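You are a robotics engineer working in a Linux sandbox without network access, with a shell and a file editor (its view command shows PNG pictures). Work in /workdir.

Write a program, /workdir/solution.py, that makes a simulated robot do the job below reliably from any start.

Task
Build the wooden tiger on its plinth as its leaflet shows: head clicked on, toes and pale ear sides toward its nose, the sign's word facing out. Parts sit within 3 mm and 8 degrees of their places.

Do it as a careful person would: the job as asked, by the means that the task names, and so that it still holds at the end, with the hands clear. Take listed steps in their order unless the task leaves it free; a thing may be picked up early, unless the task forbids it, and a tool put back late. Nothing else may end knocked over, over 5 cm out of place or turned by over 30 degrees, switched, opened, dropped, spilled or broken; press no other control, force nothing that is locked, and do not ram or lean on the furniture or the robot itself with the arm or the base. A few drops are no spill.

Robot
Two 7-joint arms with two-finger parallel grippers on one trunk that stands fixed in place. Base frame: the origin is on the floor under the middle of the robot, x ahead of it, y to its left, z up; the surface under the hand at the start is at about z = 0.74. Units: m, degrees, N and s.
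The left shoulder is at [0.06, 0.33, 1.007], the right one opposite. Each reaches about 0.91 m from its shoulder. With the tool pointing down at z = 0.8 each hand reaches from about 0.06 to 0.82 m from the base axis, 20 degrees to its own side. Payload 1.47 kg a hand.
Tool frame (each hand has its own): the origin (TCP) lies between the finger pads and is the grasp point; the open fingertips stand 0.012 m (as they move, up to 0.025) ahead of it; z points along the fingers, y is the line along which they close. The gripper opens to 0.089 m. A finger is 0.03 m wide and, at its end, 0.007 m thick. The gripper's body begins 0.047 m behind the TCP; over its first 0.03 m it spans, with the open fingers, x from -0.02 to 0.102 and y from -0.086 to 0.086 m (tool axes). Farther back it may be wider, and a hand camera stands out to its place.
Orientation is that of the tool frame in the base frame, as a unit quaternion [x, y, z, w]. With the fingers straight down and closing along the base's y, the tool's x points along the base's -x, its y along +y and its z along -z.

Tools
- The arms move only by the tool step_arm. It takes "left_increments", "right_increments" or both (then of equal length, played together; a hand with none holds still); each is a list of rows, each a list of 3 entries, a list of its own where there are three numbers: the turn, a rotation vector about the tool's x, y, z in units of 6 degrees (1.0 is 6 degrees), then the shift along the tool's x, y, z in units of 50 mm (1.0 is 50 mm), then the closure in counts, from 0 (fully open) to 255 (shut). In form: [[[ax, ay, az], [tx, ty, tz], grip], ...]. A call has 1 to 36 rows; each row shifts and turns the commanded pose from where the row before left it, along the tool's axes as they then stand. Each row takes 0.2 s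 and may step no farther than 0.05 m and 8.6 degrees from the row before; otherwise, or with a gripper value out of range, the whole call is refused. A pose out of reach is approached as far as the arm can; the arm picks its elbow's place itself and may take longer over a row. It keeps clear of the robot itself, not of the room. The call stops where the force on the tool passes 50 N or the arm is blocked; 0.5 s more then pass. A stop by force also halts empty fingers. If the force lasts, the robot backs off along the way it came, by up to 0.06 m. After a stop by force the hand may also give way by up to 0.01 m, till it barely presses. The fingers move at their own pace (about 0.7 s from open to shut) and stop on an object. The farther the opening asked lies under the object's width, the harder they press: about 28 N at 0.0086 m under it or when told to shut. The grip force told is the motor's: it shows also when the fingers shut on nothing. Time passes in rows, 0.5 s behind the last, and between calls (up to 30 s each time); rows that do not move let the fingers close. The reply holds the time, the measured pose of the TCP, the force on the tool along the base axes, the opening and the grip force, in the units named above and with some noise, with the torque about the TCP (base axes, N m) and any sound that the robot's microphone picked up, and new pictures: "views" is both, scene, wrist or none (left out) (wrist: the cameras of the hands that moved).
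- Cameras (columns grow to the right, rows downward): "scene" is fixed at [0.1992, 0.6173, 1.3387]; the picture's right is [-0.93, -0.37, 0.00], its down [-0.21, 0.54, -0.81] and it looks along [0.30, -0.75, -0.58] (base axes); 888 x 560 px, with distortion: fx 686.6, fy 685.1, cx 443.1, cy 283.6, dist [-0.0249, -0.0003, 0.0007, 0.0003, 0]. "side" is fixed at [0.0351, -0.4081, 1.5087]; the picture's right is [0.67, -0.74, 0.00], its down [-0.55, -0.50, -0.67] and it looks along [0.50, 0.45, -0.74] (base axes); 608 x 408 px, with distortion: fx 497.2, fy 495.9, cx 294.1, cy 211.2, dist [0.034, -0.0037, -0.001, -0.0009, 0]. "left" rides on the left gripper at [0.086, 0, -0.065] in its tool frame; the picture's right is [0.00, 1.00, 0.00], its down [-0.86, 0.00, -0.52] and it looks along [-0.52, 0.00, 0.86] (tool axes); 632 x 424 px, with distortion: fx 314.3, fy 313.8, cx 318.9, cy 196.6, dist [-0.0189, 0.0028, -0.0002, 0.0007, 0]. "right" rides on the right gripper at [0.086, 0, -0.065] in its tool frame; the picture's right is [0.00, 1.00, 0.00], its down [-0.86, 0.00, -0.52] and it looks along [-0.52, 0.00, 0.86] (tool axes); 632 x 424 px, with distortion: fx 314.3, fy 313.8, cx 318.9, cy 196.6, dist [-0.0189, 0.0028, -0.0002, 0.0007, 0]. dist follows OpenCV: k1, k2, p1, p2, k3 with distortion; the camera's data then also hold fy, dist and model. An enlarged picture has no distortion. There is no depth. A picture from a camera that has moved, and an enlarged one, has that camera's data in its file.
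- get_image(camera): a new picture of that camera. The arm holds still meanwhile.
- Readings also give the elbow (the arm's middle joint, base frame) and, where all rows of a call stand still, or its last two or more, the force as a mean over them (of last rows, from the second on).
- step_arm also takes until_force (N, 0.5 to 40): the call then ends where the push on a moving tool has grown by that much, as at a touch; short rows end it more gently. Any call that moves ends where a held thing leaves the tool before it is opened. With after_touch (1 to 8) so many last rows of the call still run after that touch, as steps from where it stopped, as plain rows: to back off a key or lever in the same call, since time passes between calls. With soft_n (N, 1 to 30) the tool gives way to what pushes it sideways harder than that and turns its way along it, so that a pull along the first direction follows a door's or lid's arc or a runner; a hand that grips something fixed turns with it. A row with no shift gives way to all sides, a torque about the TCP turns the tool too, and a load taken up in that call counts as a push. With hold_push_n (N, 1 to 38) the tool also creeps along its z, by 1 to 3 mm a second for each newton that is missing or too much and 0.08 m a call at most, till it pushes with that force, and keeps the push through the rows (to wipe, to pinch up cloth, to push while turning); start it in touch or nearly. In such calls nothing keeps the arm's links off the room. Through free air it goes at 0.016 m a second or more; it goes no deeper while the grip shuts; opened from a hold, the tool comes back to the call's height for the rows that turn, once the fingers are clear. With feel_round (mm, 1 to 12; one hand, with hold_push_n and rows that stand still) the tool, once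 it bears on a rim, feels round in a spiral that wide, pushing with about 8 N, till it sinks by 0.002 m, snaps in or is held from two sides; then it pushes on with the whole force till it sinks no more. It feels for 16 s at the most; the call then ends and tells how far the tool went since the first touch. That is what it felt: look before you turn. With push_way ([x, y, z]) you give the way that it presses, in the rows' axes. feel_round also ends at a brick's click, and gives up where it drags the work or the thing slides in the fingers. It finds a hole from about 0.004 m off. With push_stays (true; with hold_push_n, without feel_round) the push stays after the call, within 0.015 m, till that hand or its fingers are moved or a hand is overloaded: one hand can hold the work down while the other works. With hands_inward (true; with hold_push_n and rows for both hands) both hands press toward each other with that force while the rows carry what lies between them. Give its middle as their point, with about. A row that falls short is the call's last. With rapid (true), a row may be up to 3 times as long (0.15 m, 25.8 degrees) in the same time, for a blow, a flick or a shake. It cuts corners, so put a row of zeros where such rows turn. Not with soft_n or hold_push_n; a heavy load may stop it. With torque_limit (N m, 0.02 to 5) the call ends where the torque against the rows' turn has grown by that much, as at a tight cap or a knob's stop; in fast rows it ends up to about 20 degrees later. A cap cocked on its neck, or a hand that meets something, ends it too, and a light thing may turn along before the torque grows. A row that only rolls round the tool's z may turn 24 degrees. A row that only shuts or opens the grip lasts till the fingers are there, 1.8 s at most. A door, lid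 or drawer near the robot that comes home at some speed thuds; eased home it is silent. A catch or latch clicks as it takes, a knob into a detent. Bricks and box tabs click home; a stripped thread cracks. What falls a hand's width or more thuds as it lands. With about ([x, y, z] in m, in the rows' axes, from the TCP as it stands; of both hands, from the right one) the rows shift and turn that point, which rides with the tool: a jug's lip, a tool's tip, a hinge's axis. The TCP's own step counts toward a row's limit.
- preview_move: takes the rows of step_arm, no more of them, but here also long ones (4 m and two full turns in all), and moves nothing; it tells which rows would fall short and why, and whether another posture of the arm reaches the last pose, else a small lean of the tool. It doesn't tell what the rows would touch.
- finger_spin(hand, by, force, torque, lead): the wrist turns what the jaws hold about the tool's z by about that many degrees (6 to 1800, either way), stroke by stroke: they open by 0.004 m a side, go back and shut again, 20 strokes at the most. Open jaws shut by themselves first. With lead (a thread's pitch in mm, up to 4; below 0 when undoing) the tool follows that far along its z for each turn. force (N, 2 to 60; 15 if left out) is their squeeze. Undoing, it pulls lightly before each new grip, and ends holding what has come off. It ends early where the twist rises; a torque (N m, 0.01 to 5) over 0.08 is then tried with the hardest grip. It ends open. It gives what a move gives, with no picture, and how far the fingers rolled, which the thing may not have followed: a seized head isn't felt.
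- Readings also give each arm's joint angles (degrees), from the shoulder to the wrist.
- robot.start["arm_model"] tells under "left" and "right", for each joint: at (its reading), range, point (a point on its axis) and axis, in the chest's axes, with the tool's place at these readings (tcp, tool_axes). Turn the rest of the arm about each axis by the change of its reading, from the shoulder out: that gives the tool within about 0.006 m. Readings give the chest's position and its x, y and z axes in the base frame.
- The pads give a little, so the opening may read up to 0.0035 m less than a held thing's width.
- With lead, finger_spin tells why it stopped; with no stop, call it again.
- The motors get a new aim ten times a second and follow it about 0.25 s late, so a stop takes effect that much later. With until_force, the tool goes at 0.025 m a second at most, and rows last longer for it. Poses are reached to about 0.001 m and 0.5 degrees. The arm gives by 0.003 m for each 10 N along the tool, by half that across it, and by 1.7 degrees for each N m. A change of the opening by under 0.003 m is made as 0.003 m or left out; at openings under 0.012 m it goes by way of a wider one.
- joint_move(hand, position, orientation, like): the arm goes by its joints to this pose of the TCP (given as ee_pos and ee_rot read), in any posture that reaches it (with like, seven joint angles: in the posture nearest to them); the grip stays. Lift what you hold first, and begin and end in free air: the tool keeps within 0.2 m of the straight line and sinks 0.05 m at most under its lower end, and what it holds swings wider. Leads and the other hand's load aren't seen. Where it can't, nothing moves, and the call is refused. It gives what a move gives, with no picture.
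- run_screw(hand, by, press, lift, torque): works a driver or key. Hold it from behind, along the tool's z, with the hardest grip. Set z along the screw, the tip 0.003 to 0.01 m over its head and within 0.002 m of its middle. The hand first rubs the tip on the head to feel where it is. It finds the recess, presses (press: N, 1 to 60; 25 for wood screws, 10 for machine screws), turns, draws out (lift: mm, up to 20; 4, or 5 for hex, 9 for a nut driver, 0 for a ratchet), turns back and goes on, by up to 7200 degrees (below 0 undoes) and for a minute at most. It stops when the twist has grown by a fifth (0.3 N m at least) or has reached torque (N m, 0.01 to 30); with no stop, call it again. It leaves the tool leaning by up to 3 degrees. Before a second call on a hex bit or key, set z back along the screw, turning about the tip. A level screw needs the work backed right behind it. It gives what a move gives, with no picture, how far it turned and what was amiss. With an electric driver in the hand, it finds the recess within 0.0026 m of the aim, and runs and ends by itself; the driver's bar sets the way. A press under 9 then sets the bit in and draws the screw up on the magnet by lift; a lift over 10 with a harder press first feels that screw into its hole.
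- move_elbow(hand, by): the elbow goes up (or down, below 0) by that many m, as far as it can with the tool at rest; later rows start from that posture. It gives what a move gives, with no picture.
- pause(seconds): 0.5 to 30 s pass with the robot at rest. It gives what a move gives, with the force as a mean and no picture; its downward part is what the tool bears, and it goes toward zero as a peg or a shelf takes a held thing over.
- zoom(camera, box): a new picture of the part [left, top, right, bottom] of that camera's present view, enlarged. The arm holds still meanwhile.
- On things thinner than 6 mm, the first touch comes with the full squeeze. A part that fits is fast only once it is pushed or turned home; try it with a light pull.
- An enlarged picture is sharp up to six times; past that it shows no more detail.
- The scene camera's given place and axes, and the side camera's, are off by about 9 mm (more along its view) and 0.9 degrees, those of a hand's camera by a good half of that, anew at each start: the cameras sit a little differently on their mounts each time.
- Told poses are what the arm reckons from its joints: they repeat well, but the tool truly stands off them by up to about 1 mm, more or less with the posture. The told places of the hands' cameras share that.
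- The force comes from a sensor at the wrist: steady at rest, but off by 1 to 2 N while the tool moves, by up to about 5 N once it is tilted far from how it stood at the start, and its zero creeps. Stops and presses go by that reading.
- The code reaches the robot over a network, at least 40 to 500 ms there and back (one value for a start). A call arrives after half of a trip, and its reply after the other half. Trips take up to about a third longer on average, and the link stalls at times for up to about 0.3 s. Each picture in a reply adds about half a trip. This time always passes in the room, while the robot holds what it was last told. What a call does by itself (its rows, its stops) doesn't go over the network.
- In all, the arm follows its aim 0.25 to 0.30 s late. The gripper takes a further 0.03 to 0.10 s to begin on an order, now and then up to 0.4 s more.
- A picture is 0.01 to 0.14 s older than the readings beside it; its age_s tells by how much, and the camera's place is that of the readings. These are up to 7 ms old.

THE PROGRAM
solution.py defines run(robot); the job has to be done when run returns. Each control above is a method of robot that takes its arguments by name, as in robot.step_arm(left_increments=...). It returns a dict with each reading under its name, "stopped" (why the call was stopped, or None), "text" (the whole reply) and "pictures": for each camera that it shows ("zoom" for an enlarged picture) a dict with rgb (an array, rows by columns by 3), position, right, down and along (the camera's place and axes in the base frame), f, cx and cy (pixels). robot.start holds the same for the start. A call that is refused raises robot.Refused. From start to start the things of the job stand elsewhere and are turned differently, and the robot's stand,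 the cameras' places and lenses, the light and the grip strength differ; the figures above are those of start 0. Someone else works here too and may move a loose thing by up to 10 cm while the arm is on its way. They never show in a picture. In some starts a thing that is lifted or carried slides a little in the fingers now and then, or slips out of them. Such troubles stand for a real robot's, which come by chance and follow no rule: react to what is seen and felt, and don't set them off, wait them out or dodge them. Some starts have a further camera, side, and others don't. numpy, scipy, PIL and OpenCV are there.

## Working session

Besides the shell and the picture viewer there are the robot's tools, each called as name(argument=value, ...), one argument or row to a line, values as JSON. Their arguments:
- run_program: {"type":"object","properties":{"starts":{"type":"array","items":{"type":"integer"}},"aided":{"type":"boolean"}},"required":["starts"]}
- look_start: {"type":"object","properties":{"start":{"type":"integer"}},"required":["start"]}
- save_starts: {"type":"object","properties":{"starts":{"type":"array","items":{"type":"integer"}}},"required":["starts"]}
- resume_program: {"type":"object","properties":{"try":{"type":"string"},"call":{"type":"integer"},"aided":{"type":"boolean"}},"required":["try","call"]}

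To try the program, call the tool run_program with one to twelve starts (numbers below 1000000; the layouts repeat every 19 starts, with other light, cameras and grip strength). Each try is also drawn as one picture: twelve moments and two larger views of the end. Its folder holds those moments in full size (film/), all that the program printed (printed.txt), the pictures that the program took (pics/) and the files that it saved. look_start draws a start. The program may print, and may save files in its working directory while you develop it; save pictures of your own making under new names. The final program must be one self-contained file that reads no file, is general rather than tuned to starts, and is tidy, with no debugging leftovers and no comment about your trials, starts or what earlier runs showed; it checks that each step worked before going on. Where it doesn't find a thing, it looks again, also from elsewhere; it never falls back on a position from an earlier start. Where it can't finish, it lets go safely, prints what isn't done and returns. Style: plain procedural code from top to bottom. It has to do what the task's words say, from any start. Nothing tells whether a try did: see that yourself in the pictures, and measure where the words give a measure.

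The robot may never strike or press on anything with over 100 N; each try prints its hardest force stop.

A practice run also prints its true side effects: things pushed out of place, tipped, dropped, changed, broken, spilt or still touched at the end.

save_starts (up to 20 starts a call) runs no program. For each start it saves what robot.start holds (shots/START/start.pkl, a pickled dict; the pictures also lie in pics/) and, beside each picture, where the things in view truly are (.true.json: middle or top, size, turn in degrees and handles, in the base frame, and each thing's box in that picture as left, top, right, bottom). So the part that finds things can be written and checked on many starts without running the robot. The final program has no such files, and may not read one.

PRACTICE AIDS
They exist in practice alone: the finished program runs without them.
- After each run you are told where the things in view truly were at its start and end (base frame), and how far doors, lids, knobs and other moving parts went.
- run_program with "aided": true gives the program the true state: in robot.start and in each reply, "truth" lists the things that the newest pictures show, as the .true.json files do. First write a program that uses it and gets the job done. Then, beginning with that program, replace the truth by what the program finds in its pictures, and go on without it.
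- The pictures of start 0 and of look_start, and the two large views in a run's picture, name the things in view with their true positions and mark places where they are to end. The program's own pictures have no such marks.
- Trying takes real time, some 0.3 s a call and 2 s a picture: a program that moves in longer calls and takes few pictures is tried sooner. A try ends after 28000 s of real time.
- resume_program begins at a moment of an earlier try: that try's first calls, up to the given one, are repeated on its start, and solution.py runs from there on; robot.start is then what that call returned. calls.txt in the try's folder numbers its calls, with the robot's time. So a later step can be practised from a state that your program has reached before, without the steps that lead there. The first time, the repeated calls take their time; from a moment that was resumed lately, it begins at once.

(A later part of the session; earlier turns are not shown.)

```bash
cd /workdir; cat dev/p7_plan.py
```

```text
# ---------------------------------------------------------------- choosing grasps

# Where the pads may pinch a part: the middle (mm), the lines along which they may close,
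# the width there (mm) and a cost for being second choice.
ROUND = [about(Z, angle) @ X for angle in range(0, 180, 15)]
LEG_ENDS = [((0, 0, 8), [Y], 24, 1.5), ((0, 0, 8), [X], 36, 1.5), ((6, 0, 64), ROUND, 8, 2), ((6, 0, 34.5), [Z], 69, 3)]
PINCHES = {
    "front leg": [((6, 0, 52), ROUND, 21.6, 0), ((6, 0, 36), ROUND, 20.6, 1.5)] + LEG_ENDS,
    "hind leg": [((6, 0, 49), ROUND, 28, 0), ((6, 0, 39), ROUND, 28, 1.5)] + LEG_ENDS,
    "body": [((x, 0, z), [Y], 56, abs(x) / 25 + (z < 30)) for x in (-24, -12, 0, 12, 24) for z in (15, 35)]
            + [((x, y, 26), [Z], 52, abs(x) / 25) for x in (0, 24, 40) for y in (-10, 10)],
    "ruff": [((0, 0, 7.4), ROUND, 48.8, 0)]
            + [(centre, [Z], 14.8, 1) for centre in ring(14, (0, 0, 7.4))[::2]],
    "head": [((0, 0, z), [Y], 56, cost) for z, cost in ((29, 0), (36, 0.5), (12, 1))]
            + [((6, y, 23), [Z], 46, 0.5) for y in (-12, 12)] + [((0, y, 33), [X], 50, 1.5) for y in (-12, 0, 12)],
    "ear": [((0, 0, 27), [X], 7.8, 0), ((0, 0, 22.6), [Y], 22.6, 1), ((0, 0, 1.5), [Y], 10, 1),
            ((0, 0, 1.5), [X], 6, 1), ((0, 0, 17), [Z], 33.9, 1.5)],
    "tail": [((0, 0, 15), [X], 15.9, 0), ((2.2, 0, 34.5), [about(Y, 13) @ X], 15.6, 1), ((17, 0, 69), [Y], 12, 0),
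             ((20, 0, 81), ROUND[::2], 12, 1.5), ((0, 0, 15), ROUND[1:], 15.9, 1)],
    "sign": [((0, 0, 27), [X], 70, 0), ((0, 0, 17), [X], 70, 1)] + [((x, 0, 24), [Y], 6, 0.5) for x in (-20, 0, 20)]
            + [((x, 0, 17), [Z], 34, 0.5) for x in (-32, -20, 0, 20, 32)],
}
STAND_OFF = 0.075  # how far from a grasp the hand stops to look


@functools.lru_cache(2)
def grasps(kind):
    """The ways to pinch a part, each with the tool's pose in the part's frame, the width, the opening and a cost."""
    found, downs = [], np.array([-T[2, :3] for T in rest_poses(kind)])
    depths = (13, 8, 4.5) + {"ear": (1.6,), "sign": (1.6,), "tail": (3,)}.get(kind, ())
    for pinch, (centre, lines, width, cost) in enumerate(PINCHES[kind]):
        for line, flip, angle in itertools.product(lines, (1, -1), range(0, 360, 15)):
            along = about(line, angle) @ unit(np.cross(line, X if line[2] > 0.9 else Z))
            axes = np.c_[np.cross(flip * line, along), flip * line, along]
            down = downs[(downs @ along).argmax()]
            if down @ along > 0.97:
                axes = turn(np.cross(along, down)) @ axes
            for depth, side, spread in itertools.product(depths, (0, -8, 8), (14, 7, 4)):
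                origin = np.array(centre) / 1000 + axes @ (side / 1000, 0, depth / 1000 - fingertip(width / 1000))
                found.append({"tool": pose(origin, axes), "pinch": pinch, "width": width / 1000,
                              "opening": min((width + spread) / 1000, OPEN),
                              "cost": cost + (13 - depth) / 22 + (depth < 2) + abs(side) / 16 + (2 - spread / 7) ** 2})
    return found


def closes_cleanly(kind, grasp):
    """Whether the hand closes on a part only where it is meant to."""
    if "clean" not in grasp:
        points = apply(inverse(grasp["tool"]), SKINS[kind])
        grasp["clean"] = (distance_to(finger_shape(grasp["width"]), points).min() > -0.0006
                         and distance_to(PALM, points).min() > 0.006)
    return grasp["clean"]


def slant(grasp, T):
    return lean(-T[:3, :3] @ grasp["tool"][:3, 2])


def crowding(kind, grasp, T, way, points):
    """Cost of how near the hand comes to things at a grasp and on its way out; infinite if it is too near."""
    if not closes_cleanly(kind, grasp):
        return np.inf
    G, own = T @ grasp["tool"], apply(T, SKINS[kind])
    fingers, palm = clearance(finger_shape(grasp["width"]), G, points, 0.01), 0.03
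    if fingers < 0.0012:
        return np.inf
    points = np.r_[points, own]
    for back in (0, 0.012, 0.035, STAND_OFF):
        fingers = min(fingers, clearance(finger_shape(grasp["opening"]), shifted(G, way * back), points, 0.01))
        palm = min(palm, clearance(PALM, shifted(G, way * back), points, 0.03))
        if fingers < 0.0012 or palm < 0.004:
            return np.inf
    return 3 * max(0, 1 - fingers / 0.005) ** 2 + 4 * (1 - palm / 0.03) ** 2


def strain(hand, G, way, points, spare=0.03):
    """Cost of the arm's posture at a tool pose; infinite unless it can back off from there with reach to spare."""
    angles = posture(hand, G)
    if angles is None or posture(hand, shifted(G, way * (STAND_OFF + spare)), angles) is None:
        return np.inf
    room = arm_clearance(hand, angles, points)
    cramped = max(0, angles[3] - 155) / 20 + max(0, 70 - angles[3]) / 30 + max(0, abs(angles[6]) - 150) / 20
    return np.inf if room < 0.005 else max(0, 1 - room / 0.04) + cramped + abs(angles[2]) / 60


def cheapest(options, further, count=1):
    """The best of some (cost, option) pairs once a further cost, which is slow to work out, is added."""
    best = []
    for cost, option in sorted(options, key=lambda pair: pair[0]):
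        if len(best) == count and cost >= best[-1][0]:
            break
        cost += further(option)
        if cost < np.inf:
            best = sorted(best + [(cost, option)], key=lambda pair: pair[0])[:count]
    return best


def lifted_out(kind, T):
    """A pose, raised out of the table or a base where a picture's error has put it a little way in."""
    depths = [-distance_to(SHAPES[part["kind"]], apply(inverse(part["pose"]) @ T, SKINS[kind])).min()
              for part in located() if part["kind"] in BASES]
    sunk = [depth for depth in depths if depth < 0.003] + [state["table"] - outline_of(kind, T)[:, 2].min()]
    return shifted(T, max(0, *sunk) * Z)


def station(kind, T, without=None, spare=0.03):
    """A function that gives the cost of a hand's grasp on a part that rests at T."""
    points, T = obstacles(without), lifted_out(kind, T)
    near = points[np.linalg.norm(points - middle_of(kind, T), axis=1) < 0.3]
    far, known = thinned(points, 0.02), {}

    def cost(hand, grasp):
        if id(grasp) not in known:
            known[id(grasp)] = crowding(kind, grasp, T, Z, near)
        return known[id(grasp)] + (known[id(grasp)] < np.inf and strain(hand, T @ grasp["tool"], Z, far, spare))
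    return cost


def upright_grasps(kind, T, hands):
    """(cost, (hand, grasp)) pairs for the grasps that come from above on a part at T."""
    return [(grasp["cost"] + (angle / 25) ** 1.5 + 0.1 * (T[1, 3] * side_of(hand) < 0), (hand, grasp))
            for grasp in grasps(kind) if (angle := slant(grasp, T)) < 48 for hand in hands]


def varied_grasps(kind, T, hand, cost):
    """The few best (cost, (hand, grasp)) pairs for each place at which a part at T can be pinched."""
    options = upright_grasps(kind, T, [hand])
    groups = [[pair for pair in options if pair[1][1]["pinch"] == pinch] for pinch in range(len(PINCHES[kind]))]
    count = max(8, 70 // len(groups))
    return [pair for group in groups for pair in cheapest(group, lambda option: cost(*option), count)]


def passing_cost(kind, given, taken):
    """Cost of two hands holding a part at once, of the one coming and of the other going."""
    aloft, cost = pose(2 * Z), 0.0
    for moving, staying in ((taken, given), (given, taken)):
        if "skin" not in staying:
            staying["skin"] = apply(aloft @ staying["tool"], skin(finger_shape(staying["width"]) + PALM, 0.004))
        cost += crowding(kind, moving, aloft, -moving["tool"][:3, 2], staying["skin"])
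        if cost == np.inf:
            break
    return cost


def meeting(kind, giver, given, taken):
    """The best (cost, pose) at which a part can pass from one hand to the other, or None."""
    first, second = given["tool"][:3], taken["tool"][:3]
    across = unit(first[:, 2] - second[:, 2])
    along = first[:, 2] + second[:, 2] - 0.1 * (first[:, 0] + second[:, 0])
    along = unit(along - across * (along @ across) + 1e-6 * np.cross(across, first[:, 1] + first[:, 0]))
    inward = -side_of(giver) * Y
    level = np.c_[-Z, inward, np.cross(-Z, inward)] @ np.c_[along, across, np.cross(along, across)].T
    points, options = thinned(obstacles(), 0.012), []
    for x, y, z, yaw, tilt in grid((0.36, 0.46), (-0.12, 0, 0.12), (0.1, 0.17, 0.27), (-25, 0, 25), (-70, -35, 0, 30)):
        R = about(Z, yaw) @ about(Y, tilt) @ level
        T = pose((x, y, state["table"] + z) - R @ bounds(kind).mean(0), R)
        options.append((abs(y) * 2 + z * 3 + abs(yaw) / 80 + abs(tilt) / 100, T))

    def further(T):
        cost, balls = 0.0, []
        for hand, grasp in ((giver, given), (other(giver), taken)):
            G = T @ grasp["tool"]
            solids = PALM + finger_shape(grasp["opening"])
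            if min(clearance(solids, shifted(G, -back * G[:3, 2]), points) for back in (0, STAND_OFF)) < 0.035:
                return np.inf
            cost += strain(hand, G, -G[:3, 2], points)
            if cost == np.inf:
                return cost
            balls.append(arm_balls(hand, posture(hand, G)))
        return cost if cKDTree(balls[0]).query(balls[1])[0].min() > 0.16 else np.inf
    return next(iter(cheapest(options, further)), None)


def plan_passing(kind, givers, goal):
    """The best way to bring a part to its goal by way of the other hand, from (cost, (hand, grasp)) pairs.

    Gives the cost, the giving hand, its grasp, the other hand's grasp and the pose where they meet, or None.
    """
    at_goal, options = station(kind, goal), []
    for hand in {hand for _, (hand, _) in givers}:
        takers = varied_grasps(kind, goal, other(hand), at_goal)
        options += [(cost + more, (hand, given, taken))
                    for cost, (giver, given) in givers for more, (_, taken) in takers
                    if giver == hand and given["tool"][:3, 2] @ taken["tool"][:3, 2] < 0.4]
    plans = []
    for cost, (hand, given, taken) in cheapest(options, lambda option: passing_cost(kind, *option[1:]), 4):
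        place = meeting(kind, hand, given, taken)
        if place:
            plans.append((cost + place[0], hand, given, taken, place[1]))
    return min(plans, key=lambda plan: plan[0], default=None)


def plan_transfer(part, goal):
    """The cost, the hand and the grasp with which a part is best taken up for its goal, or None.

    It goes there directly or by way of the other hand. Failing that, or with no goal, it is only moved.
    """
    kind, T = part["kind"], part["pose"]
    at_rest, plans = station(kind, T, part), []
    if goal is not None:
        at_goal = station(kind, goal, part)
        direct = [(cost + (slant(grasp, goal) / 25) ** 1.5, (hand, grasp))
                  for cost, (hand, grasp) in upright_grasps(kind, T, HANDS)
                  if slant(grasp, T) < 40 and slant(grasp, goal) < 48]
        best = cheapest(direct, lambda option: (cost := at_goal(*option)) + (cost < np.inf and at_rest(*option)))
        plans = [(cost, *option) for cost, option in best]
    if not plans or plans[0][0] > 9:
        givers = [pair for hand in HANDS for pair in varied_grasps(kind, T, hand, at_rest)]
        plans += [(cost + 14, *option) for cost, option in givers]
        passing = goal is not None and plan_passing(kind, givers, goal)
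        if passing:
            plans.append((passing[0] + 4, *passing[1:3]))
    return min(plans, key=lambda plan: plan[0], default=None)


def plan_setting_down(hand, grasp, kind):
    """A pose on a free piece of the table at which a held part can be left, or None."""
    points, reach = obstacles(), size_of(kind) / 2
    spots = state["bare"][::3]
    room = cKDTree(points[:, :2]).query(spots[:, :2])[0] - reach
    costs = 60 * np.maximum(0, 0.06 - room) + 3 * np.linalg.norm(spots[:, :2] - (0.45, 0.15 * side_of(hand)), axis=1)
    as_held = pose(axes=Rotation.align_vectors([-Z], [grasp["tool"][:3, 2]])[0].as_matrix())
    as_held = shifted(as_held, -apply(as_held, corners(SHAPES[kind]))[:, 2].min() * Z)
    options = [(costs[k] + (slant(grasp, rest) / 25) ** 1.5 + 4 * (rest is as_held),
                pose(spots[k], about(Z, yaw)) @ rest)
               for rest in rest_poses(kind) + [as_held] if slant(grasp, rest) < 50
               for k in np.argsort(costs)[:60] if room[k] > 0.01 for yaw in range(0, 360, 45)]
    solids, points = PALM + finger_shape(grasp["opening"]), thinned(points)

    def further(T):
        room = min(clearance(solids, shifted(T @ grasp["tool"], lift * Z), points) for lift in (0.012, STAND_OFF))
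        return np.inf if room < 0.008 else strain(hand, T @ grasp["tool"], Z, points)
    return next((T for _, T in cheapest(options, further)), None)
```

View /workdir/pics/a.png

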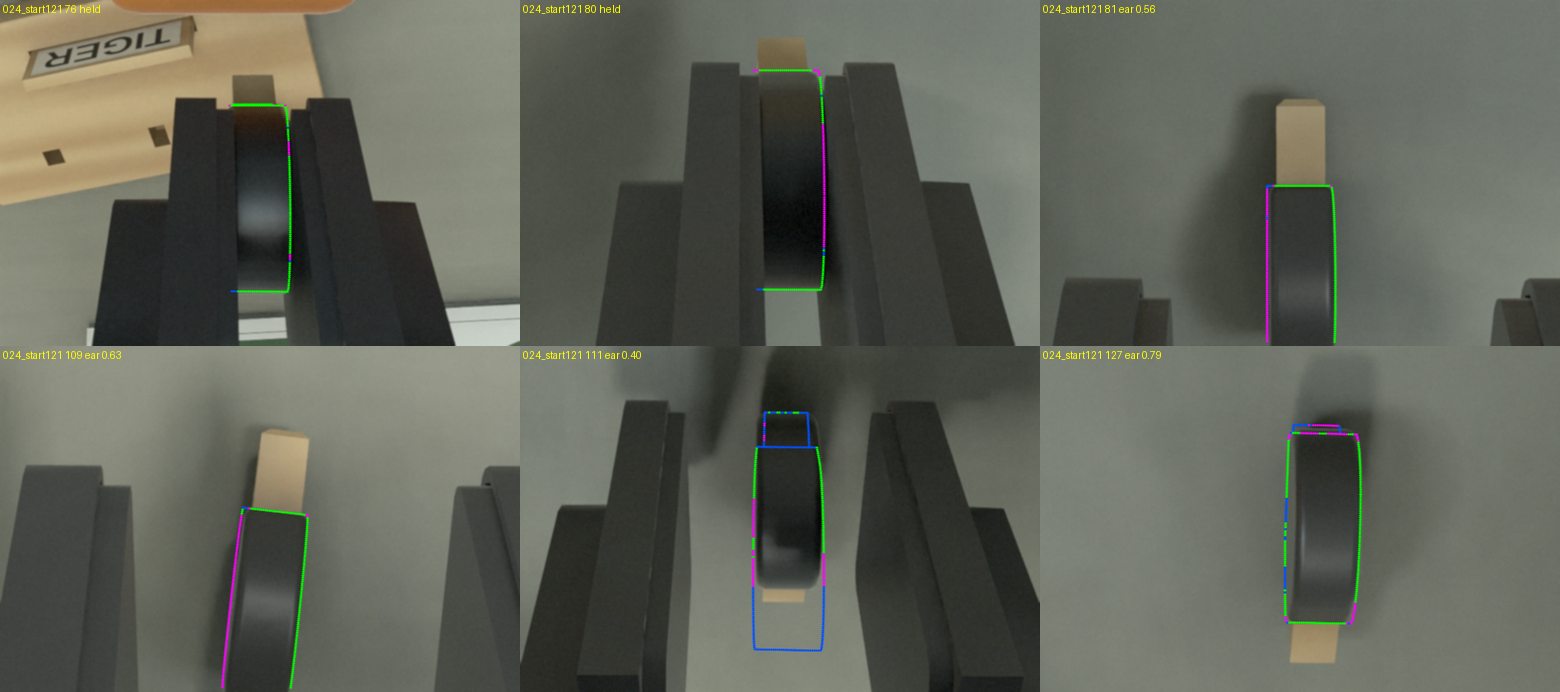

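```bash
cd /workdir; cat dev/p3_fit.py; cat dev/env.py; cat dev/log.py
```

```text
# ---------------------------------------------------------------- fitting shapes to pictures

# Redness, greenness and darkness that each colour has against the bare table.
TINTS = {"orange": (1, 0, 0), "wood": (0.5, 0, 0), "green": (-0.2, 1, 0), "white": (0, 0, -0.2),
         "black": (0, 0, 1), "hole": (0.6, 0, 1), "pocket": (-0.2, 1, 0), "bore": (0, 0, 0), None: (0, 0, 0)}


def camera_of(view):
    """The camera's pose in the base frame."""
    return view["tool"] @ state["camera"][view["hand"]]


def project(view, points):
    local = apply(inverse(camera_of(view)), points)
    depth = np.maximum(local[..., 2], 1e-3)
    return local[..., :2] / depth[..., None] * view["f"] + view["centre"], depth


def rays(view, pixels):
    """Directions through pixels, scaled to unit depth."""
    flat = (np.asarray(pixels, float) - view["centre"]) / view["f"]
    return np.c_[flat, np.ones(len(flat))] @ camera_of(view)[:3, :3].T


def in_picture(view, pixels, margin=0):
    return ((pixels >= margin) & (pixels <= view["size"] - 1 - margin)).all(-1)


def first_hits(view, pixels, placed):
    """For each pixel the index and depth of the nearest of the (solid, pose) pairs, or -1."""
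    origin, directions = camera_of(view)[:3, 3], rays(view, pixels)
    index, depth = np.full(len(pixels), -1), np.full(len(pixels), np.inf)
    for k, (body, T) in enumerate(placed):
        outline = project(view, apply(T, body["points"]))[0]
        near = np.flatnonzero(((pixels >= outline.min(0)) & (pixels <= outline.max(0))).all(1))
        if not len(near):
            continue
        normals = body["planes"][:, :3] @ T[:3, :3].T
        outside = normals @ (origin - T[:3, 3]) + body["planes"][:, 3]
        slope = directions[near] @ normals.T
        cross = -outside / np.where(np.abs(slope) < 1e-12, 1e-12, slope)
        enter = np.where(slope < 0, cross, 0).max(1)
        leave = np.where(slope >= 0, cross, np.inf).min(1)
        hit = (enter < leave) & (enter < depth[near])
        index[near[hit]], depth[near[hit]] = k, enter[hit]
    return index, depth


def outline_samples(view, solids, T, others, count):
    """Visible points on a shape's edges: place, outward direction in the picture, change of tint."""
    loops = []
    for body in solids:
        points = apply(T, body["points"])
        pixels = project(view, points)[0]
        order = cv2.convexHull(pixels.astype(np.float32), returnPoints=False)[:, 0]
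        order = np.r_[order, order[0]]
        steps = np.diff(pixels[order], axis=0)
        loops.append((points[order], steps, np.r_[0, np.cumsum(np.linalg.norm(steps, axis=1))]))
    spacing = max(2.5, sum(course[-1] for _, _, course in loops) / count)
    places, outward, owner = [], [], []
    for k, (points, steps, course) in enumerate(loops):
        along = np.arange(spacing / 2, course[-1], spacing)
        side = np.searchsorted(course, along) - 1
        length = np.diff(course)[side, None]
        places.append(points[side] + (along - course[side])[:, None] / length * (points[side + 1] - points[side]))
        outward.append(steps[side][:, ::-1] * (1, -1) / length)
        owner.append(np.full(len(along), k))
    places, outward, owner = np.concatenate(places), np.concatenate(outward), np.concatenate(owner)
    pixels, depth = project(view, places)
    placed = [(body, T) for body in solids] + others
    colours = np.array([body["colour"] for body, _ in placed] + [None])
    marks = np.array([body["mark"] for body, _ in placed] + [False])
    hits, hit_depth = first_hits(view, np.r_[pixels - outward, pixels + 2 * outward], placed)
    inner, outer = np.split(hits, 2)
    behind = hit_depth[len(pixels):] - depth
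    keep = in_picture(view, pixels, 4) & (inner == owner) & (behind > -0.002)
    keep &= (colours[outer] != colours[owner]) | marks[owner] | (outer >= len(solids)) | (behind > 0.008)
    tints = np.array([TINTS[colour] for colour in colours], float)
    return places[keep], outward[keep], (tints[owner] - tints[outer])[keep]


def edge_strength(view, pixels, outward, tint, half):
    """How much each step along the outward lines looks like the expected edge."""
    steps = np.arange(-half - 3, half + 4, dtype=float)
    lines = pixels[:, None] + steps[:, None] * outward[:, None]
    across = outward[:, None, ::-1] * (1, -1)
    colour = sum(cv2.remap(view["smooth"], (lines + side * across).astype(np.float32), None, cv2.INTER_LINEAR,
                           borderMode=cv2.BORDER_REPLICATE) for side in (-1.5, 0, 1.5)) / 3
    light = colour.sum(2) + 30
    red, green, blue = np.moveaxis(colour, 2, 0)
    tints = np.stack([(red - green) / light * 4, (2 * green - red - blue) / light * 2, -np.log(light)], 2)
    change = tints[:, :-6] - tints[:, 6:]
    size = np.linalg.norm(tint, axis=1, keepdims=True)
    agree = np.einsum("nkc,nc->nk", change, tint / np.maximum(size, 1e-6))
    gate = np.where(size > 0.25, np.clip(0.25 + agree * 5, 0.05, 1), 0.8)
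    slope = np.linalg.norm(colour[:, 4:-2] - colour[:, 2:-4], axis=2)
    return slope, gate * slope / np.sqrt(light[:, 3:-3]) / 1.5


def edge_offsets(view, solids, T, others, reach, count=900):
    """Where the picture's edges lie against a shape's, within reach (m) of them.

    Gives the points, the way in which each was measured, its offset (m) and its weight.
    """
    places, outward, tint = outline_samples(view, solids, T, others, count)
    if len(places) < 3:
        return np.zeros((0, 3)), np.zeros((0, 3)), np.zeros(0), np.zeros(0)
    pixels, depth = project(view, places)
    window = max(reach * view["f"] / np.median(depth), 2.0)
    half = int(np.ceil(window)) + 1
    slope, strength = edge_strength(view, pixels, outward, tint, half)
    steps = np.arange(1 - half, half)
    peak = (slope[:, 1:-1] >= slope[:, :-2]) & (slope[:, 1:-1] > slope[:, 2:])
    strength = np.minimum(strength[:, 1:-1], 3) * peak
    best = (strength * np.exp(-1.5 * (steps / window) ** 2)).argmax(1)
    rows = np.arange(len(best))
    before, top, after = (slope[rows, best + k] for k in range(3))
    offset = steps[best] + np.clip(0.5 * (after - before) / np.maximum(2 * top - before - after, 1e-6), -0.5, 0.5)
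    weight = np.clip((strength[rows, best] - 0.15) / 0.6, 0, 1)
    axes = camera_of(view)[:3, :3]
    flat = (pixels - view["centre"]) / view["f"]
    ways = np.c_[outward, -(outward * flat).sum(1)] @ axes.T
    return places, ways, offset * depth / view["f"], weight


def reaches(first):
    """Shrinking search distances for a fit."""
    return [max(first * 0.65 ** k, 0.0006) for k in range(3 + int(np.log(first / 0.0006) / np.log(1 / 0.65)))]


def solve(slopes, offsets, weights, scale, stiffness, pull):
    """Robust least squares with a Gaussian prior."""
    step = np.zeros(slopes.shape[1])
    for widen in (4, 2, 1, 1, 1):
        robust = weights / (1 + ((offsets - slopes @ step) / (scale * widen)) ** 2) ** 2 / scale ** 2
        step = np.linalg.solve(slopes.T @ (slopes * robust[:, None]) + stiffness,
                               slopes.T @ (robust * offsets) + stiffness @ pull)
    return step


def prior(shift, degrees, axes=np.eye(3)):
    """Stiffness of a pose that is known to within these amounts along and about the given axes."""
    sigma = np.r_[np.broadcast_to(shift, 3), np.radians(np.broadcast_to(degrees, 3))]
    both = np.kron(np.eye(2), axes)
    return both @ np.diag(sigma ** -2.0) @ both.T


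def fit(solids, sightings, start, stiffness, reach):
    """Refine a pose on the pictures' edges.

    A sighting is (view, frame, others): the pose is sought in that frame, and the
    (solid, pose) pairs of others may hide it.
    """
    middle = corners(solids).mean(0)
    T = start
    for window in reaches(reach):
        centre = apply(T, middle)
        rows = []
        for view, frame, others in sightings:
            places, ways, offset, weight = edge_offsets(view, solids, frame @ T, others, window)
            places, ways = apply(inverse(frame), places), ways @ frame[:3, :3]
            rows.append((np.c_[ways, np.cross(places - centre, ways)], offset, weight * 40 / max(len(weight), 100)))
        pull = np.r_[apply(start, middle) - centre, turn_vector(start[:3, :3] @ T[:3, :3].T)]
        T = nudged(T, solve(*map(np.concatenate, zip(*rows)), window / 2, stiffness, pull), centre)
    return T


def support(view, solids, T, others):
    """The share of a shape's visible edges that a picture bears out, and their length in steps."""
    _, _, offset, weight = edge_offsets(view, solids, T, others, 0.0006, np.inf)
    pixel = project(view, T[:3, 3])[1] / view["f"]
    found = (np.abs(offset) < 0.0003 + 0.6 * pixel) * np.minimum(2 * weight, 1)
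    return found.sum() / max(len(found), 40), len(found)
import pickle,sys,os,time
MODS=globals().get('MODS',sorted(f[:-3] for f in os.listdir('/workdir/dev') if f[0]=='p' and f[1].isdigit()))
for f in MODS: exec(compile(open(f'/workdir/dev/{f}.py').read(),f+'.py','exec'))
exec(open('/workdir/dev/tools.py').read())
NAMES={'tiger plinth':'plinth','front leg':'front leg','hind leg':'hind leg','tiger body':'body','neck ruff':'ruff','tiger head':'head','tiger ear':'ear','tiger tail':'tail','name sign':'sign','parts stand':'stand'}
KINDS=('plinth','stand','front leg','front leg','hind leg','hind leg','body','ruff','head','ear','ear','tail','sign')
def tpose(t):
    k=NAMES[t['name']];R=about(Z,t['yaw']);b=bounds(k).mean(0);c=np.array(t['centre'])
    return pose(np.r_[(c-R@b)[:2],t['foot_top_z'][0]],R)
def fresh(st):
    state.clear()
    state.update(readings=dict(st),offset={h:np.eye(4) for h in HANDS},counts={h:0 for h in HANDS},opening={h:.0889 for h in HANDS},camera={h:CAMERA.copy() for h in HANDS},
      load={h:None for h in HANDS},table=.74,mishaps=0,parts=[dict(kind=k,pose=None,step=None) for k in KINDS],clutter=np.zeros((0,3)),chest=pose(st['chest position'],np.array(st['chest axes']).T),
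      arm={h:{k:np.array(v,float) for k,v in st['arm_model'][h].items()} for h in HANDS})
def survey_data(s):
    d=loadshots('006_start%d'%s);fresh(d['start'])
    V=[dict(make_view(x['hand'],x['pic']),tag=x['tag']) for x in d['shots'] if x['tag']=='survey']
    state['lens']={v['hand']:{k:v[k] for k in('hand','f','centre','size')} for v in V}
    T={}
    for t in d['start']['truth']+sum([x['truth'] for x in d['shots']],[]):
        if t['name'] in NAMES: T[(t['name'],tuple(np.round(t['centre'],2)))]=t
    return V,list(T.values())
STARTS=[0,1,2,3,4,5,7,9,10,13,14,17]


# ======== practice logging only
import pickle, time, copy, traceback, resource
LOG = dict(events=[], views=[], lines=[], calls=0, t0=time.time())
def note(*a):
    LOG["lines"].append("[%d %.0fs] " % (LOG["calls"], state["readings"]["time"]) + " ".join(str(x) for x in a))
def f1(v, n=1): return "(" + " ".join("%.*f" % (n, x) for x in np.ravel(v)) + ")"
def dd(A, B, kind=None):
    m = bounds(kind).mean(0) if kind else np.zeros(3)
    return f1((apply(B, m) - apply(A, m)) * 1e3) + f1(np.degrees(turn_vector(B[:3, :3] @ A[:3, :3].T)))
def frozen():
    return copy.deepcopy({k: v for k, v in state.items() if k not in ("robot", "readings", "lens", "clutter", "bare", "background")})
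def wrapped(name):
    def deco(w):
        orig = globals()[name]
        globals()[name] = lambda *a, **k: w(orig, *a, **k)
    return deco
@wrapped("call")
def _(o, name, **k):
    try: r = o(name, **k)
    except Exception as e: note("REFUSED", name, k if name != "step_arm" else "", [f1(reading(h, "joint angles"), 0) for h in HANDS], e); raise
    LOG["calls"] += 1
    if r.get("truth"): LOG["truth"] = r["truth"]
    if name == "step_arm":
        h = "left" if "left_increments" in k else "right"
        opt = {a[:7]: b for a, b in k.items() if "incr" not in a and a != "push_way"}
        if opt and opt != {"until_f": 7} or r["stopped"] or r.get("heard"):
            extra = [l for l in r["text"].split("\n") if not l.startswith(("time", "left", "right", "chest", "stopped in"))]
            note("   ", h[0], opt, "rel", f1((tool(h)[:3, 3] - LOG.get("home", 0)) * 1e3), "F", f1(reading(h, "ft_force")), f1(reading(h, "torque"), 2), "gap", r[h + "_finger_gap"], "TOUCH" if "as much as was asked" in (r["stopped"] or "") else (r["stopped"] or "")[17:120], extra or "")
    elif r.get("stopped") or r.get("heard"): note("STOP", name, r["stopped"], r.get("heard"), [f1(tool(h)[:3, 3] * 1e3, 0) for h in HANDS])
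    return r
@wrapped("make_view")
def _(o, hand, picture):
    v = o(hand, picture); v["n"] = len(LOG["views"])
    LOG["views"].append(dict(hand=hand, pic=dict(picture, rgb=cv2.imencode(".png", picture["rgb"])[1]), state=frozen(), readings={k: v for k, v in state["readings"].items() if k.startswith(("left", "right", "time"))}, call=LOG["calls"], view=v if len(LOG["views"]) < 12 else dict(tool=v["tool"]), truth=LOG.get("truth")))
    return v
@wrapped("refit")
def _(o, kind, T, views, reach, *a, **k):
    r = o(kind, T, views, reach, *a, **k)
    LOG["events"].append(("refit", kind, T, [v["n"] for v in views], reach, r))
    if not LOG.get("quiet"): note("  refit", kind, [v["n"] for v in views], dd(T, r[0], kind), "%.2f %d" % r[1:])
    return r
@wrapped("identify")
def _(o, guesses):
    n, before = len(LOG["events"]), len(missing()); LOG["quiet"] = True
    try: o(guesses)
    finally: LOG["quiet"] = False
    E = LOG["events"][n:]
    if E:
        best = max(E[-24:], key=lambda e: (e[5][1] - .45) * e[5][2]); rivals = [e for e in E if e[1] != best[1] or apart(e[5][0], best[5][0])[1] > 15 and best[1] != "ruff"]
        rv = max(rivals, key=lambda e: (e[5][1] - .45) * e[5][2]) if rivals else None
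        note("identify", best[1], best[3], len(E) - 1, f1(middle_of(best[1], best[5][0]) * 1e3, 0), "yaw %.0f" % heading(best[5][0][:3, 0]), "%.2f %d" % best[5][1:], "rival %s %.2f %d" % (rv[1], *rv[5][1:]) if rv else "", "OK" if len(missing()) < before else "rejected")
@wrapped("search_round")
def _(o, centre, radius):
    n = len(LOG["views"]); before = [p for p in missing()]; LOG["best"] = []; r = o(centre, radius)
    got = [p for p in before if p["pose"] is not None]
    if len(LOG["views"]) > n: note("search", f1(centre * 1e3, 0), "r %.0f" % (radius * 1e3), list(range(n, len(LOG["views"]))), r, LOG["best"], [(p["kind"], f1(middle_of(p["kind"], p["pose"]) * 1e3, 0), f1(p["pose"][2, :3], 2)) for p in got])
    return r
@wrapped("best_free_fit")
def _(o, kind, guesses, views):
    R = o(kind, guesses, views)
    for r in [R]:
        LOG["best"].append("%s %.2f" % (kind, r[1]))
        for v in views: LOG["events"].append(("refit", kind, r[0], [v["n"]], 0, (r[0], r[1] + .0001 * len(views), 0)))
    return R
@wrapped("measure")
def _(o, part, views, *a, **k):
    if LOG.get("quiet"): return o(part, views, *a, **k)
    n = len(LOG["events"]); LOG["quiet"] = True; T = part["pose"]
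    try: return o(part, views, *a, **k)
    finally:
        LOG["quiet"] = False; E = LOG["events"][n:]; b = max(E, key=lambda e: e[5][1] + .04 * (e is E[0]))
        note("  measure", part["kind"], b[3], dd(T, b[5][0], part["kind"]), "%.2f %d" % b[5][1:], "x%d" % len(E) if len(E) > 1 else "")
@wrapped("confirm")
def _(o, part):
    n = len(LOG["events"]); LOG["quiet"] = True; T, step = part["pose"], part["step"]
    try: return o(part)
    finally:
        LOG["quiet"] = False; E = LOG["events"][n:]
        if E: note("  confirm", part["kind"], step, E[0][3], "GONE" if part["pose"] is None else dd(T, part["pose"], part["kind"]), " ".join("%.2f/%d" % e[5][1:] for e in E[-len(twins(part["kind"])):][:4]), "UNBUILT" if step != part["step"] else "")
        elif T is not None: note("  confirm", part["kind"], "NO VIEW")
@wrapped("set_up_cameras")
def _(o, views):
    LOG["quiet"] = True; r = o(views); LOG["quiet"] = False
    note("cameras", r, "table %.1f" % (state["table"] * 1e3)); return r
@wrapped("first_good")
def _(o, fits):
    r = o(fits); LOG["support"] = r[1]; return r
@wrapped("look_in_hand")
def _(o, hand, *a):
    L = state["load"][hand]; A = L["held"]; LOG["support"] = -1
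    try: return o(hand, *a)
    finally: note("  in hand", [len(LOG["views"]) - 1], dd(A, L["held"], L["part"]["kind"]), "%.2f" % LOG["support"])
@wrapped("take")
def _(o, hand, part, grasp, *a):
    note("take", hand, part["kind"], f1(grasp["tool"][:3, 3] * 1e3, 0), "slant %.0f" % slant(grasp, part["pose"]), "cost %.1f" % grasp["cost"])
    o(hand, part, grasp, *a); note("  gap %.1f of %.1f" % (state["opening"][hand] * 1e3, grasp["width"] * 1e3))
@wrapped("push_home")
def _(o, hand, step, *a):
    home = goal_of(step) @ inverse(state["load"][hand]["held"]); note("push", STEPS[step][0], "home", f1(home[:3, 3] * 1e3)); LOG["home"] = home[:3, 3]
    r = o(hand, step, *a); note("  pushed", STEPS[step][0], dd(home, tool(hand))); return r
@wrapped("mount")
def _(o, hand, step):
    o(hand, step); G = goal_of(step); p = built(step)
    if p: note("MOUNTED", step, STEPS[step][0], dd(np.eye(4), inverse(G) @ p["pose"], p["kind"]))
@wrapped("set_aside")
def _(o, hand): note("SET ASIDE", hand); o(hand)
@wrapped("pass_over")
def _(o, hand, goal): note("PASS", hand); r = o(hand, goal); note("  passed", r); return r
@wrapped("plan_transfer")
def _(o, part, goal):
    t = time.process_time(); r = o(part, goal); note("  plan", part["kind"], r and "%.1f" % r[0], "cpu %.0f" % (time.process_time() - t)); return r
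@wrapped("follow")
def _(o, hand, poses, **k):
    if state["load"][hand] and len(poses) > 3 and not k and np.linalg.norm((poses[-1] - poses[0])[:2, 3]) > .02:
        r = o(hand, poses); note("  low way", f1([(G[2, 3] - poses[0][2, 3]) * 1e3 for G in poses], 0), "off", dd(poses[-1], tool(hand))); return r
    return o(hand, poses, **k)
@wrapped("correct_depth")
def _(o, hand, e): note("  DEPTH %.1f" % (e * 1e3)); o(hand, e)
@wrapped("find_way")
def _(o, hand, goal):
    r = o(hand, goal)
    if r[0] < 0.015: note("  tight way", hand, "%.0f" % (r[0] * 1e3))
    return r
_print = print
def print(*a):
    note("PRINT", *a); _print("[%d]" % LOG["calls"], *[str(x)[:110] for x in a])
@wrapped("run")
def _(o, robot):
    try: o(robot)
    except Exception: note(traceback.format_exc()); _print(traceback.format_exc()[-400:])
    finally:
        for v in LOG["views"]: v["tool"] = v.pop("view")["tool"]
        open("log.txt", "w").write("\n".join(LOG["lines"]) + "\n")
        pickle.dump(dict(readings={k: v for k, v in state["readings"].items() if k.startswith(("left", "right", "time"))}, views=LOG["views"], events=LOG["events"], state=dict(frozen(), clutter=state["clutter"], bare=state.get("bare"), background=state.get("background")), start={k: v for k, v in robot.start.items() if k != "pictures"}), open("log.pkl", "wb"))
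        _print("built", sum(p["step"] is not None for p in state["parts"]), "calls", LOG["calls"], "cpu %.0f" % time.process_time(), "MB %d" % (resource.getrusage(0).ru_maxrss / 1024))
```

```bash
cd /workdir; cat dev/p5_look.py; ls dev
```

```text
# ---------------------------------------------------------------- looking

GOOD_FIT = 0.6
FRONT = {"ear": 0, "sign": 1}  # the axis against which a flat part faces
SIGHT = 0.29  # the usual distance of a close look


def make_view(hand, picture):
    """A picture without distortion, with the pose of the tool that took it."""
    rgb, f, (cx, cy) = picture["rgb"], picture["f"], (picture["cx"], picture["cy"])
    size = rgb.shape[1::-1]
    if "dist" in picture:
        lens, square = (np.array([[f, 0, cx], [0, fy, cy], [0, 0, 1]]) for fy in (picture["fy"], f))
        maps = cv2.initUndistortRectifyMap(lens, np.array(picture["dist"]), None, square, size, cv2.CV_32FC1)
        rgb = cv2.remap(rgb, *maps, cv2.INTER_LINEAR, borderMode=cv2.BORDER_REPLICATE)
    axes = Rotation.from_matrix(np.transpose([picture["right"], picture["down"], picture["along"]])).as_matrix()
    return {"hand": hand, "tool": pose(picture["position"], axes) @ inverse(CAMERA), "opening": state["opening"][hand],
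            "f": f, "centre": np.array([cx, cy]), "size": np.array(size),
            "smooth": cv2.GaussianBlur(rgb.astype(np.float32), (0, 0), 0.8)}


def planned_view(hand, T):
    """The whole view that a hand's camera would have with the tool at T."""
    return dict(state["lens"][hand], tool=T, opening=state["opening"][hand])


def snap(hand, points=None):
    """A new picture from a hand's camera, enlarged round some points if they are given."""
    if points is None:
        picture = call("get_image", camera=hand)["pictures"][hand]
    else:
        whole = planned_view(hand, tool(hand))
        pixels = np.clip(project(whole, points)[0], 0, whole["size"])
        low, high = pixels.min(0), pixels.max(0)
        size = np.clip((high - low) * 1.15 + 24, (105, 70), whole["size"])
        corner = np.clip((low + high - size) / 2, 0, whole["size"] - size)
        picture = call("zoom", camera=hand, box=np.r_[corner, corner + size].astype(int).tolist())["pictures"]["zoom"]
    view = make_view(hand, picture)
    state["offset"][hand] = inverse(told_tool(hand)) @ view["tool"]
    return view


def fingers_in(view):
    return [(body, view["tool"]) for body in finger_shape(view["opening"])]


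def hand_in(view):
    """The (solid, pose) pairs of the fingers in a picture, and of what they hold."""
    load = state["load"][view["hand"]]
    held = [(body, view["tool"] @ load["held"]) for body in SHAPES[load["part"]["kind"]]] if load else []
    return fingers_in(view) + held


def covering(view, placed, grow=0):
    """Mask of the pixels that (solid, pose) pairs cover."""
    mask = np.zeros(view["size"][::-1], np.uint8)
    for body, T in placed:
        pixels, depth = project(view, apply(T, body["points"]))
        if (depth > 0.005).any():
            outline = np.clip(pixels[depth > 0.005], -9999, 9999).round().astype(np.int32)
            cv2.fillConvexPoly(mask, cv2.convexHull(outline), 1)
    return cv2.dilate(mask, np.ones((2 * grow + 1, 2 * grow + 1), np.uint8)) > 0


def outline_of(kind, T):
    return apply(T, corners(SHAPES[kind]))


def shape_of(kind):
    """A part's solids. The plinth is seen as one piece with the legs that stand in it."""
    legs = [STEPS[part["step"]] for part in state["parts"] if kind == "plinth" and part["step"] in LEGS]
    return SHAPES[kind] + [solid(body["points"] * 1000 + place, body["colour"], body["mark"])
                           for leg, _, place, _ in legs for body in SHAPES[leg]]


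def neighbours(kind, T, without=None):
    """The (solid, pose) pairs of the known parts that are near enough to hide a part or to show behind it."""
    near, own = [], cKDTree(apply(T, SKINS[kind][::20]))
    for part in state["parts"]:
        place = part["pose"]
        if kind == "plinth" and part["step"] is not None:
            place = None if part["step"] in LEGS else T @ part["seat"]
        if place is not None and part is not without:
            if own.query(apply(place, SKINS[part["kind"]][::20]))[0].min() < (0.2 if kind == "plinth" else 0.08):
                near += [(body, place) for body in SHAPES[part["kind"]]]
    return near


def shown(view, kind, T, others=()):
    """The share of a part that lies in a picture, clear of the hand and of other (solid, pose) pairs."""
    pixels, depth = project(view, apply(T, SKINS[kind][::len(SKINS[kind]) // 100]))
    seen = in_picture(view, pixels, 3) & (depth > 0.02)
    seen[seen] = first_hits(view, pixels[seen], hand_in(view) + list(others))[1] > depth[seen] - 0.001
    return seen.mean()


def sight_line(view, point):
    return camera_of(view)[:3, 3] - point


def view_merit(view, kind, T, others):
    """How well a part would show in a view: from near, from aslant and, if it has a front, from there."""
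    sight = sight_line(view, middle_of(kind, T))
    facing = -unit(sight) @ T[:3, FRONT[kind]] if kind in FRONT else 1
    if np.linalg.norm(sight) > 0.4 or not 18 < lean(unit(sight)) < 58 or abs(facing) < 0.35:
        return 0.0
    line = middle_of(kind, T) + np.linspace(0.2, 1, 20)[:, None] * sight
    screened = len(state["clutter"]) and cKDTree(line).query(state["clutter"])[0].min() < 0.012
    return shown(view, kind, T, others) * (0.5 if screened else 1) * (0.6 if kind == "sign" and facing < 0 else 1)


def look_at(kind, T, without=None, radius=0.0, unlike=None):
    """An enlarged picture of a part's place and a radius round it, or None if it can't be seen.

    A hand moves for it if it has to, or to look from another side than the view unlike.
    """
    others, points, middle = neighbours(kind, T, without), thinned(obstacles()), middle_of(kind, T)
    spots = [(0.05, hand, tool(hand)) for hand in HANDS if not radius]
    stances = ((0, SIGHT), (0, 0.37), (-15, 0.35))
    for hand, yaw, (pitch, distance) in itertools.product(HANDS, range(0, 360, 30), stances):
        axes = downward(yaw + 13 * state["mishaps"], pitch)
        G = pose(middle - apply(pose(axes=axes) @ CAMERA, about(X, 6) @ Z * distance), axes)
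        way, angle = apart(tool(hand), G)
        spots.append((-0.1 * way - 0.0002 * angle - 2 * radius * (distance > SIGHT), hand, G))
    spots = [(bonus + view_merit(view, kind, T, others), hand, G) for bonus, hand, G in spots
             if (view := planned_view(hand, G))
             and not (unlike and unit(sight_line(view, middle)) @ unit(sight_line(unlike, middle)) > 0.75)]
    for worth, hand, G in sorted(spots, key=lambda spot: -spot[0]):
        if worth < 0.1:
            break
        if apart(tool(hand), G)[0] > 0.002:
            angles = posture(hand, G) if G[1, 3] * side_of(hand) > -0.2 else None
            if angles is None or swing_clearance(hand, angles, angles, points) < 0.025:
                continue
            park(other(hand))
            travel(hand, G)
        return snap(hand, np.r_[outline_of(kind, T), ring(radius, middle)])
    return None


def refit(kind, T, views, reach, without=None, sink=0.001, tilt=1.5, others=()):
    """Fit a resting part to pictures, from a pose near the right one. Gives the pose and the last picture's support."""
    solids, others = shape_of(kind), neighbours(kind, T, without) + list(others)
    sightings = [(view, np.eye(4), hand_in(view) + others) for view in views]
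    tilt = tilt if abs(T[2, 2]) > 0.95 else 3 * tilt
    T = fit(solids, sightings, T, prior((2 * reach, 2 * reach, sink), (tilt, tilt, 25)), reach)
    return T, *support(views[-1], solids, T, sightings[-1][2])


def first_good(fits):
    """The first (pose, support, ...) fit that is well borne out, or else the best one."""
    best = next(fits)
    while best[1] < 0.78 and (found := next(fits, None)):
        best = max(best, found, key=lambda candidate: candidate[1] - 0.04 * (candidate is found))
    return best


def merit(fitted):
    """How much speaks for a (pose, support, length of edge) fit against others."""
    return (fitted[1] - 0.45) * fitted[2]


def by_its_word(view, T, others):
    """The sign's pose, turned so that its word lies where a picture shows it, if it does."""
    plate, word = SHAPES["sign"][:2]
    poses = [T @ twin for twin in twins("sign")]
    return max(poses, key=lambda U: max(0.6, support(view, [word], U, others + [(plate, U)])[0]))


def best_twin(kind, T, view, without=None, bias=1.0):
    """The fit of a resting part at a pose or, if that is better by more than bias, of one of its twins."""
    starts = [T @ twin for twin in twins(kind)]
    if kind == "sign":
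        starts = [by_its_word(view, T, hand_in(view) + neighbours(kind, T, without))]
    fits = [refit(kind, start, [view], 0.003, without, 0.002) for start in starts]
    return max(fits, key=lambda fitted: merit(fitted) * (bias if fitted is fits[0] else 1))


def measure(part, views, reach, least=GOOD_FIT, **options):
    """A part's pose from pictures of its place. Raises a mishap if it is not there."""
    shifts = np.r_[[0 * Z], ring(reach, 0)[::4], ring(2 * reach, 0)[::2]]
    T, share, _ = first_good(refit(part["kind"], shifted(part["pose"], shift), views, reach, part, **options)
                             for shift in shifts)
    if share < least:
        raise Mishap(f"the {part['kind']} is not where it was")
    return T


def place_camera(hand, views):
    """Find roughly where a camera sits on its hand, from where the open fingers show dark in all its pictures."""
    state["camera"][hand], view = CAMERA, views[0]
    light = cv2.GaussianBlur(np.log(np.max([each["smooth"].sum(2) for each in views], 0) + 30), (0, 0), 2)
    places, normals, tints = outline_samples(view, pad_shape(OPEN), view["tool"], fingers_in(view)[2:], 300)
    shifts = grid(*[np.linspace(-most, most, 25) for most in (0.018, 0.018, 0.036)])
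    contrasts = []
    for shift in shifts:
        pixels = project(view, places - camera_of(view)[:3, :3] @ shift)[0]
        inner, outer = cv2.remap(light, np.float32([pixels - 4 * normals, pixels + 4 * normals]), None,
                                 cv2.INTER_LINEAR, borderMode=cv2.BORDER_REPLICATE)
        contrasts.append((outer - inner) @ tints[:, 2])
    state["camera"][hand] = CAMERA @ pose(shifts[np.argmax(contrasts)])


def calibrate(views, parts, reach):
    """Adjust the cameras' mounts, the table's height and the parts' places till all pictures agree.

    The open fingers show in each picture and fix where the cameras sit on the hands.
    Each picture's own pose may give by as much as the arm's reckoning is off.
    """
    sigma = np.r_[[0.005, 0.005, 0.01, 0.015, 0.015, 0.015] * 2, 0.002,
                  ([0.0007] * 3 + [0.0026] * 3) * len(views), [0.02, 0.02, 0.2] * len(parts)]
    blocks = np.cumsum([12, 1, 6 * len(views)])
    moved, pads = np.zeros(len(sigma)), pad_shape(OPEN)
    pairs = [(i, k) for i, view in enumerate(views) for k, part in enumerate(parts)
             if shown(view, part["kind"], part["pose"]) > 0.6]
    for window in reaches(reach):
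        rows = []
        for i, k in pairs + [(i, None) for i in range(len(views))]:
            view, camera = views[i], camera_of(views[i])
            if k is None:
                places, ways, offset, weight = edge_offsets(view, pads, view["tool"], fingers_in(view)[2:], window / 2)
            else:
                kind, T = parts[k]["kind"], parts[k]["pose"]
                hidden = hand_in(view) + neighbours(kind, T, parts[k])
                places, ways, offset, weight = edge_offsets(view, SHAPES[kind], T, hidden, window, 400)
            slope = np.zeros((len(places), len(sigma)))
            mounts, table, own, placing = np.split(slope, blocks, 1)
            way, first = ways @ camera[:3, :3], 6 * HANDS.index(view["hand"])
            mounts[:, first:first + 6] = -np.c_[way, np.cross(apply(inverse(camera), places), way)]
            if k is not None:
                table[:, 0] = ways[:, 2]
                own[:, 6 * i:6 * i + 6] = -np.c_[ways, np.cross(places - view["tool"][:3, 3], ways)]
                placing[:, 3 * k:3 * k + 3] = np.c_[ways[:, :2], np.cross(places - T[:3, 3], ways)[:, 2]]
            rows.append((slope, offset, weight * (0.5 if k is None else 0.1)))
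        step = solve(*map(np.concatenate, zip(*rows)), max(window / 2, 0.0005), np.diag(sigma ** -2), -moved)
        moved += step
        mounts, table, own, placing = np.split(step, blocks)
        state["table"] += table[0]
        for hand, twist in zip(HANDS, mounts.reshape(2, 6)):
            state["camera"][hand] = state["camera"][hand] @ pose(twist[:3], turn(twist[3:]))
        for view, twist in zip(views, own.reshape(-1, 6)):
            view["tool"] = nudged(view["tool"], twist, view["tool"][:3, 3])
        for part, (x, y, yaw) in zip(parts, placing.reshape(-1, 3)):
            part["pose"] = nudged(part["pose"], np.array([x, y, table[0], 0, 0, yaw]), part["pose"][:3, 3])
ba.py
base0.py
cal1.py
cal2.py
cal3.py
cal4.py
cal5.py
cal6.py
drop.py
dropdata.py
e1.py
ed.py
env.py
ex1.py
ex2.py
ex3.py
ex4.py
log.py
models_par.py
p0_head.py
p1_shapes.py
p2_hand.py
p3_fit.py
p4_arm.py
p5_look.py
p6_find.py
p6_search.py
p7_plan.py
p8_build.py
slip.py
t1.py
t_cal.py
t_cal2.py
t_carry.py
t_clutter.py
t_find.py
t_hand.py
t_id.py
t_mem.py
t_new.py
t_off.py
t_plan.py
t_rest.py
t_s2.py
t_s3.py
t_s4.py
t_search.py
t_sign.py
t_slot.py
t_strange.py
t_suit.py
t_tap.py
taps.py
tools.py
v.py
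```

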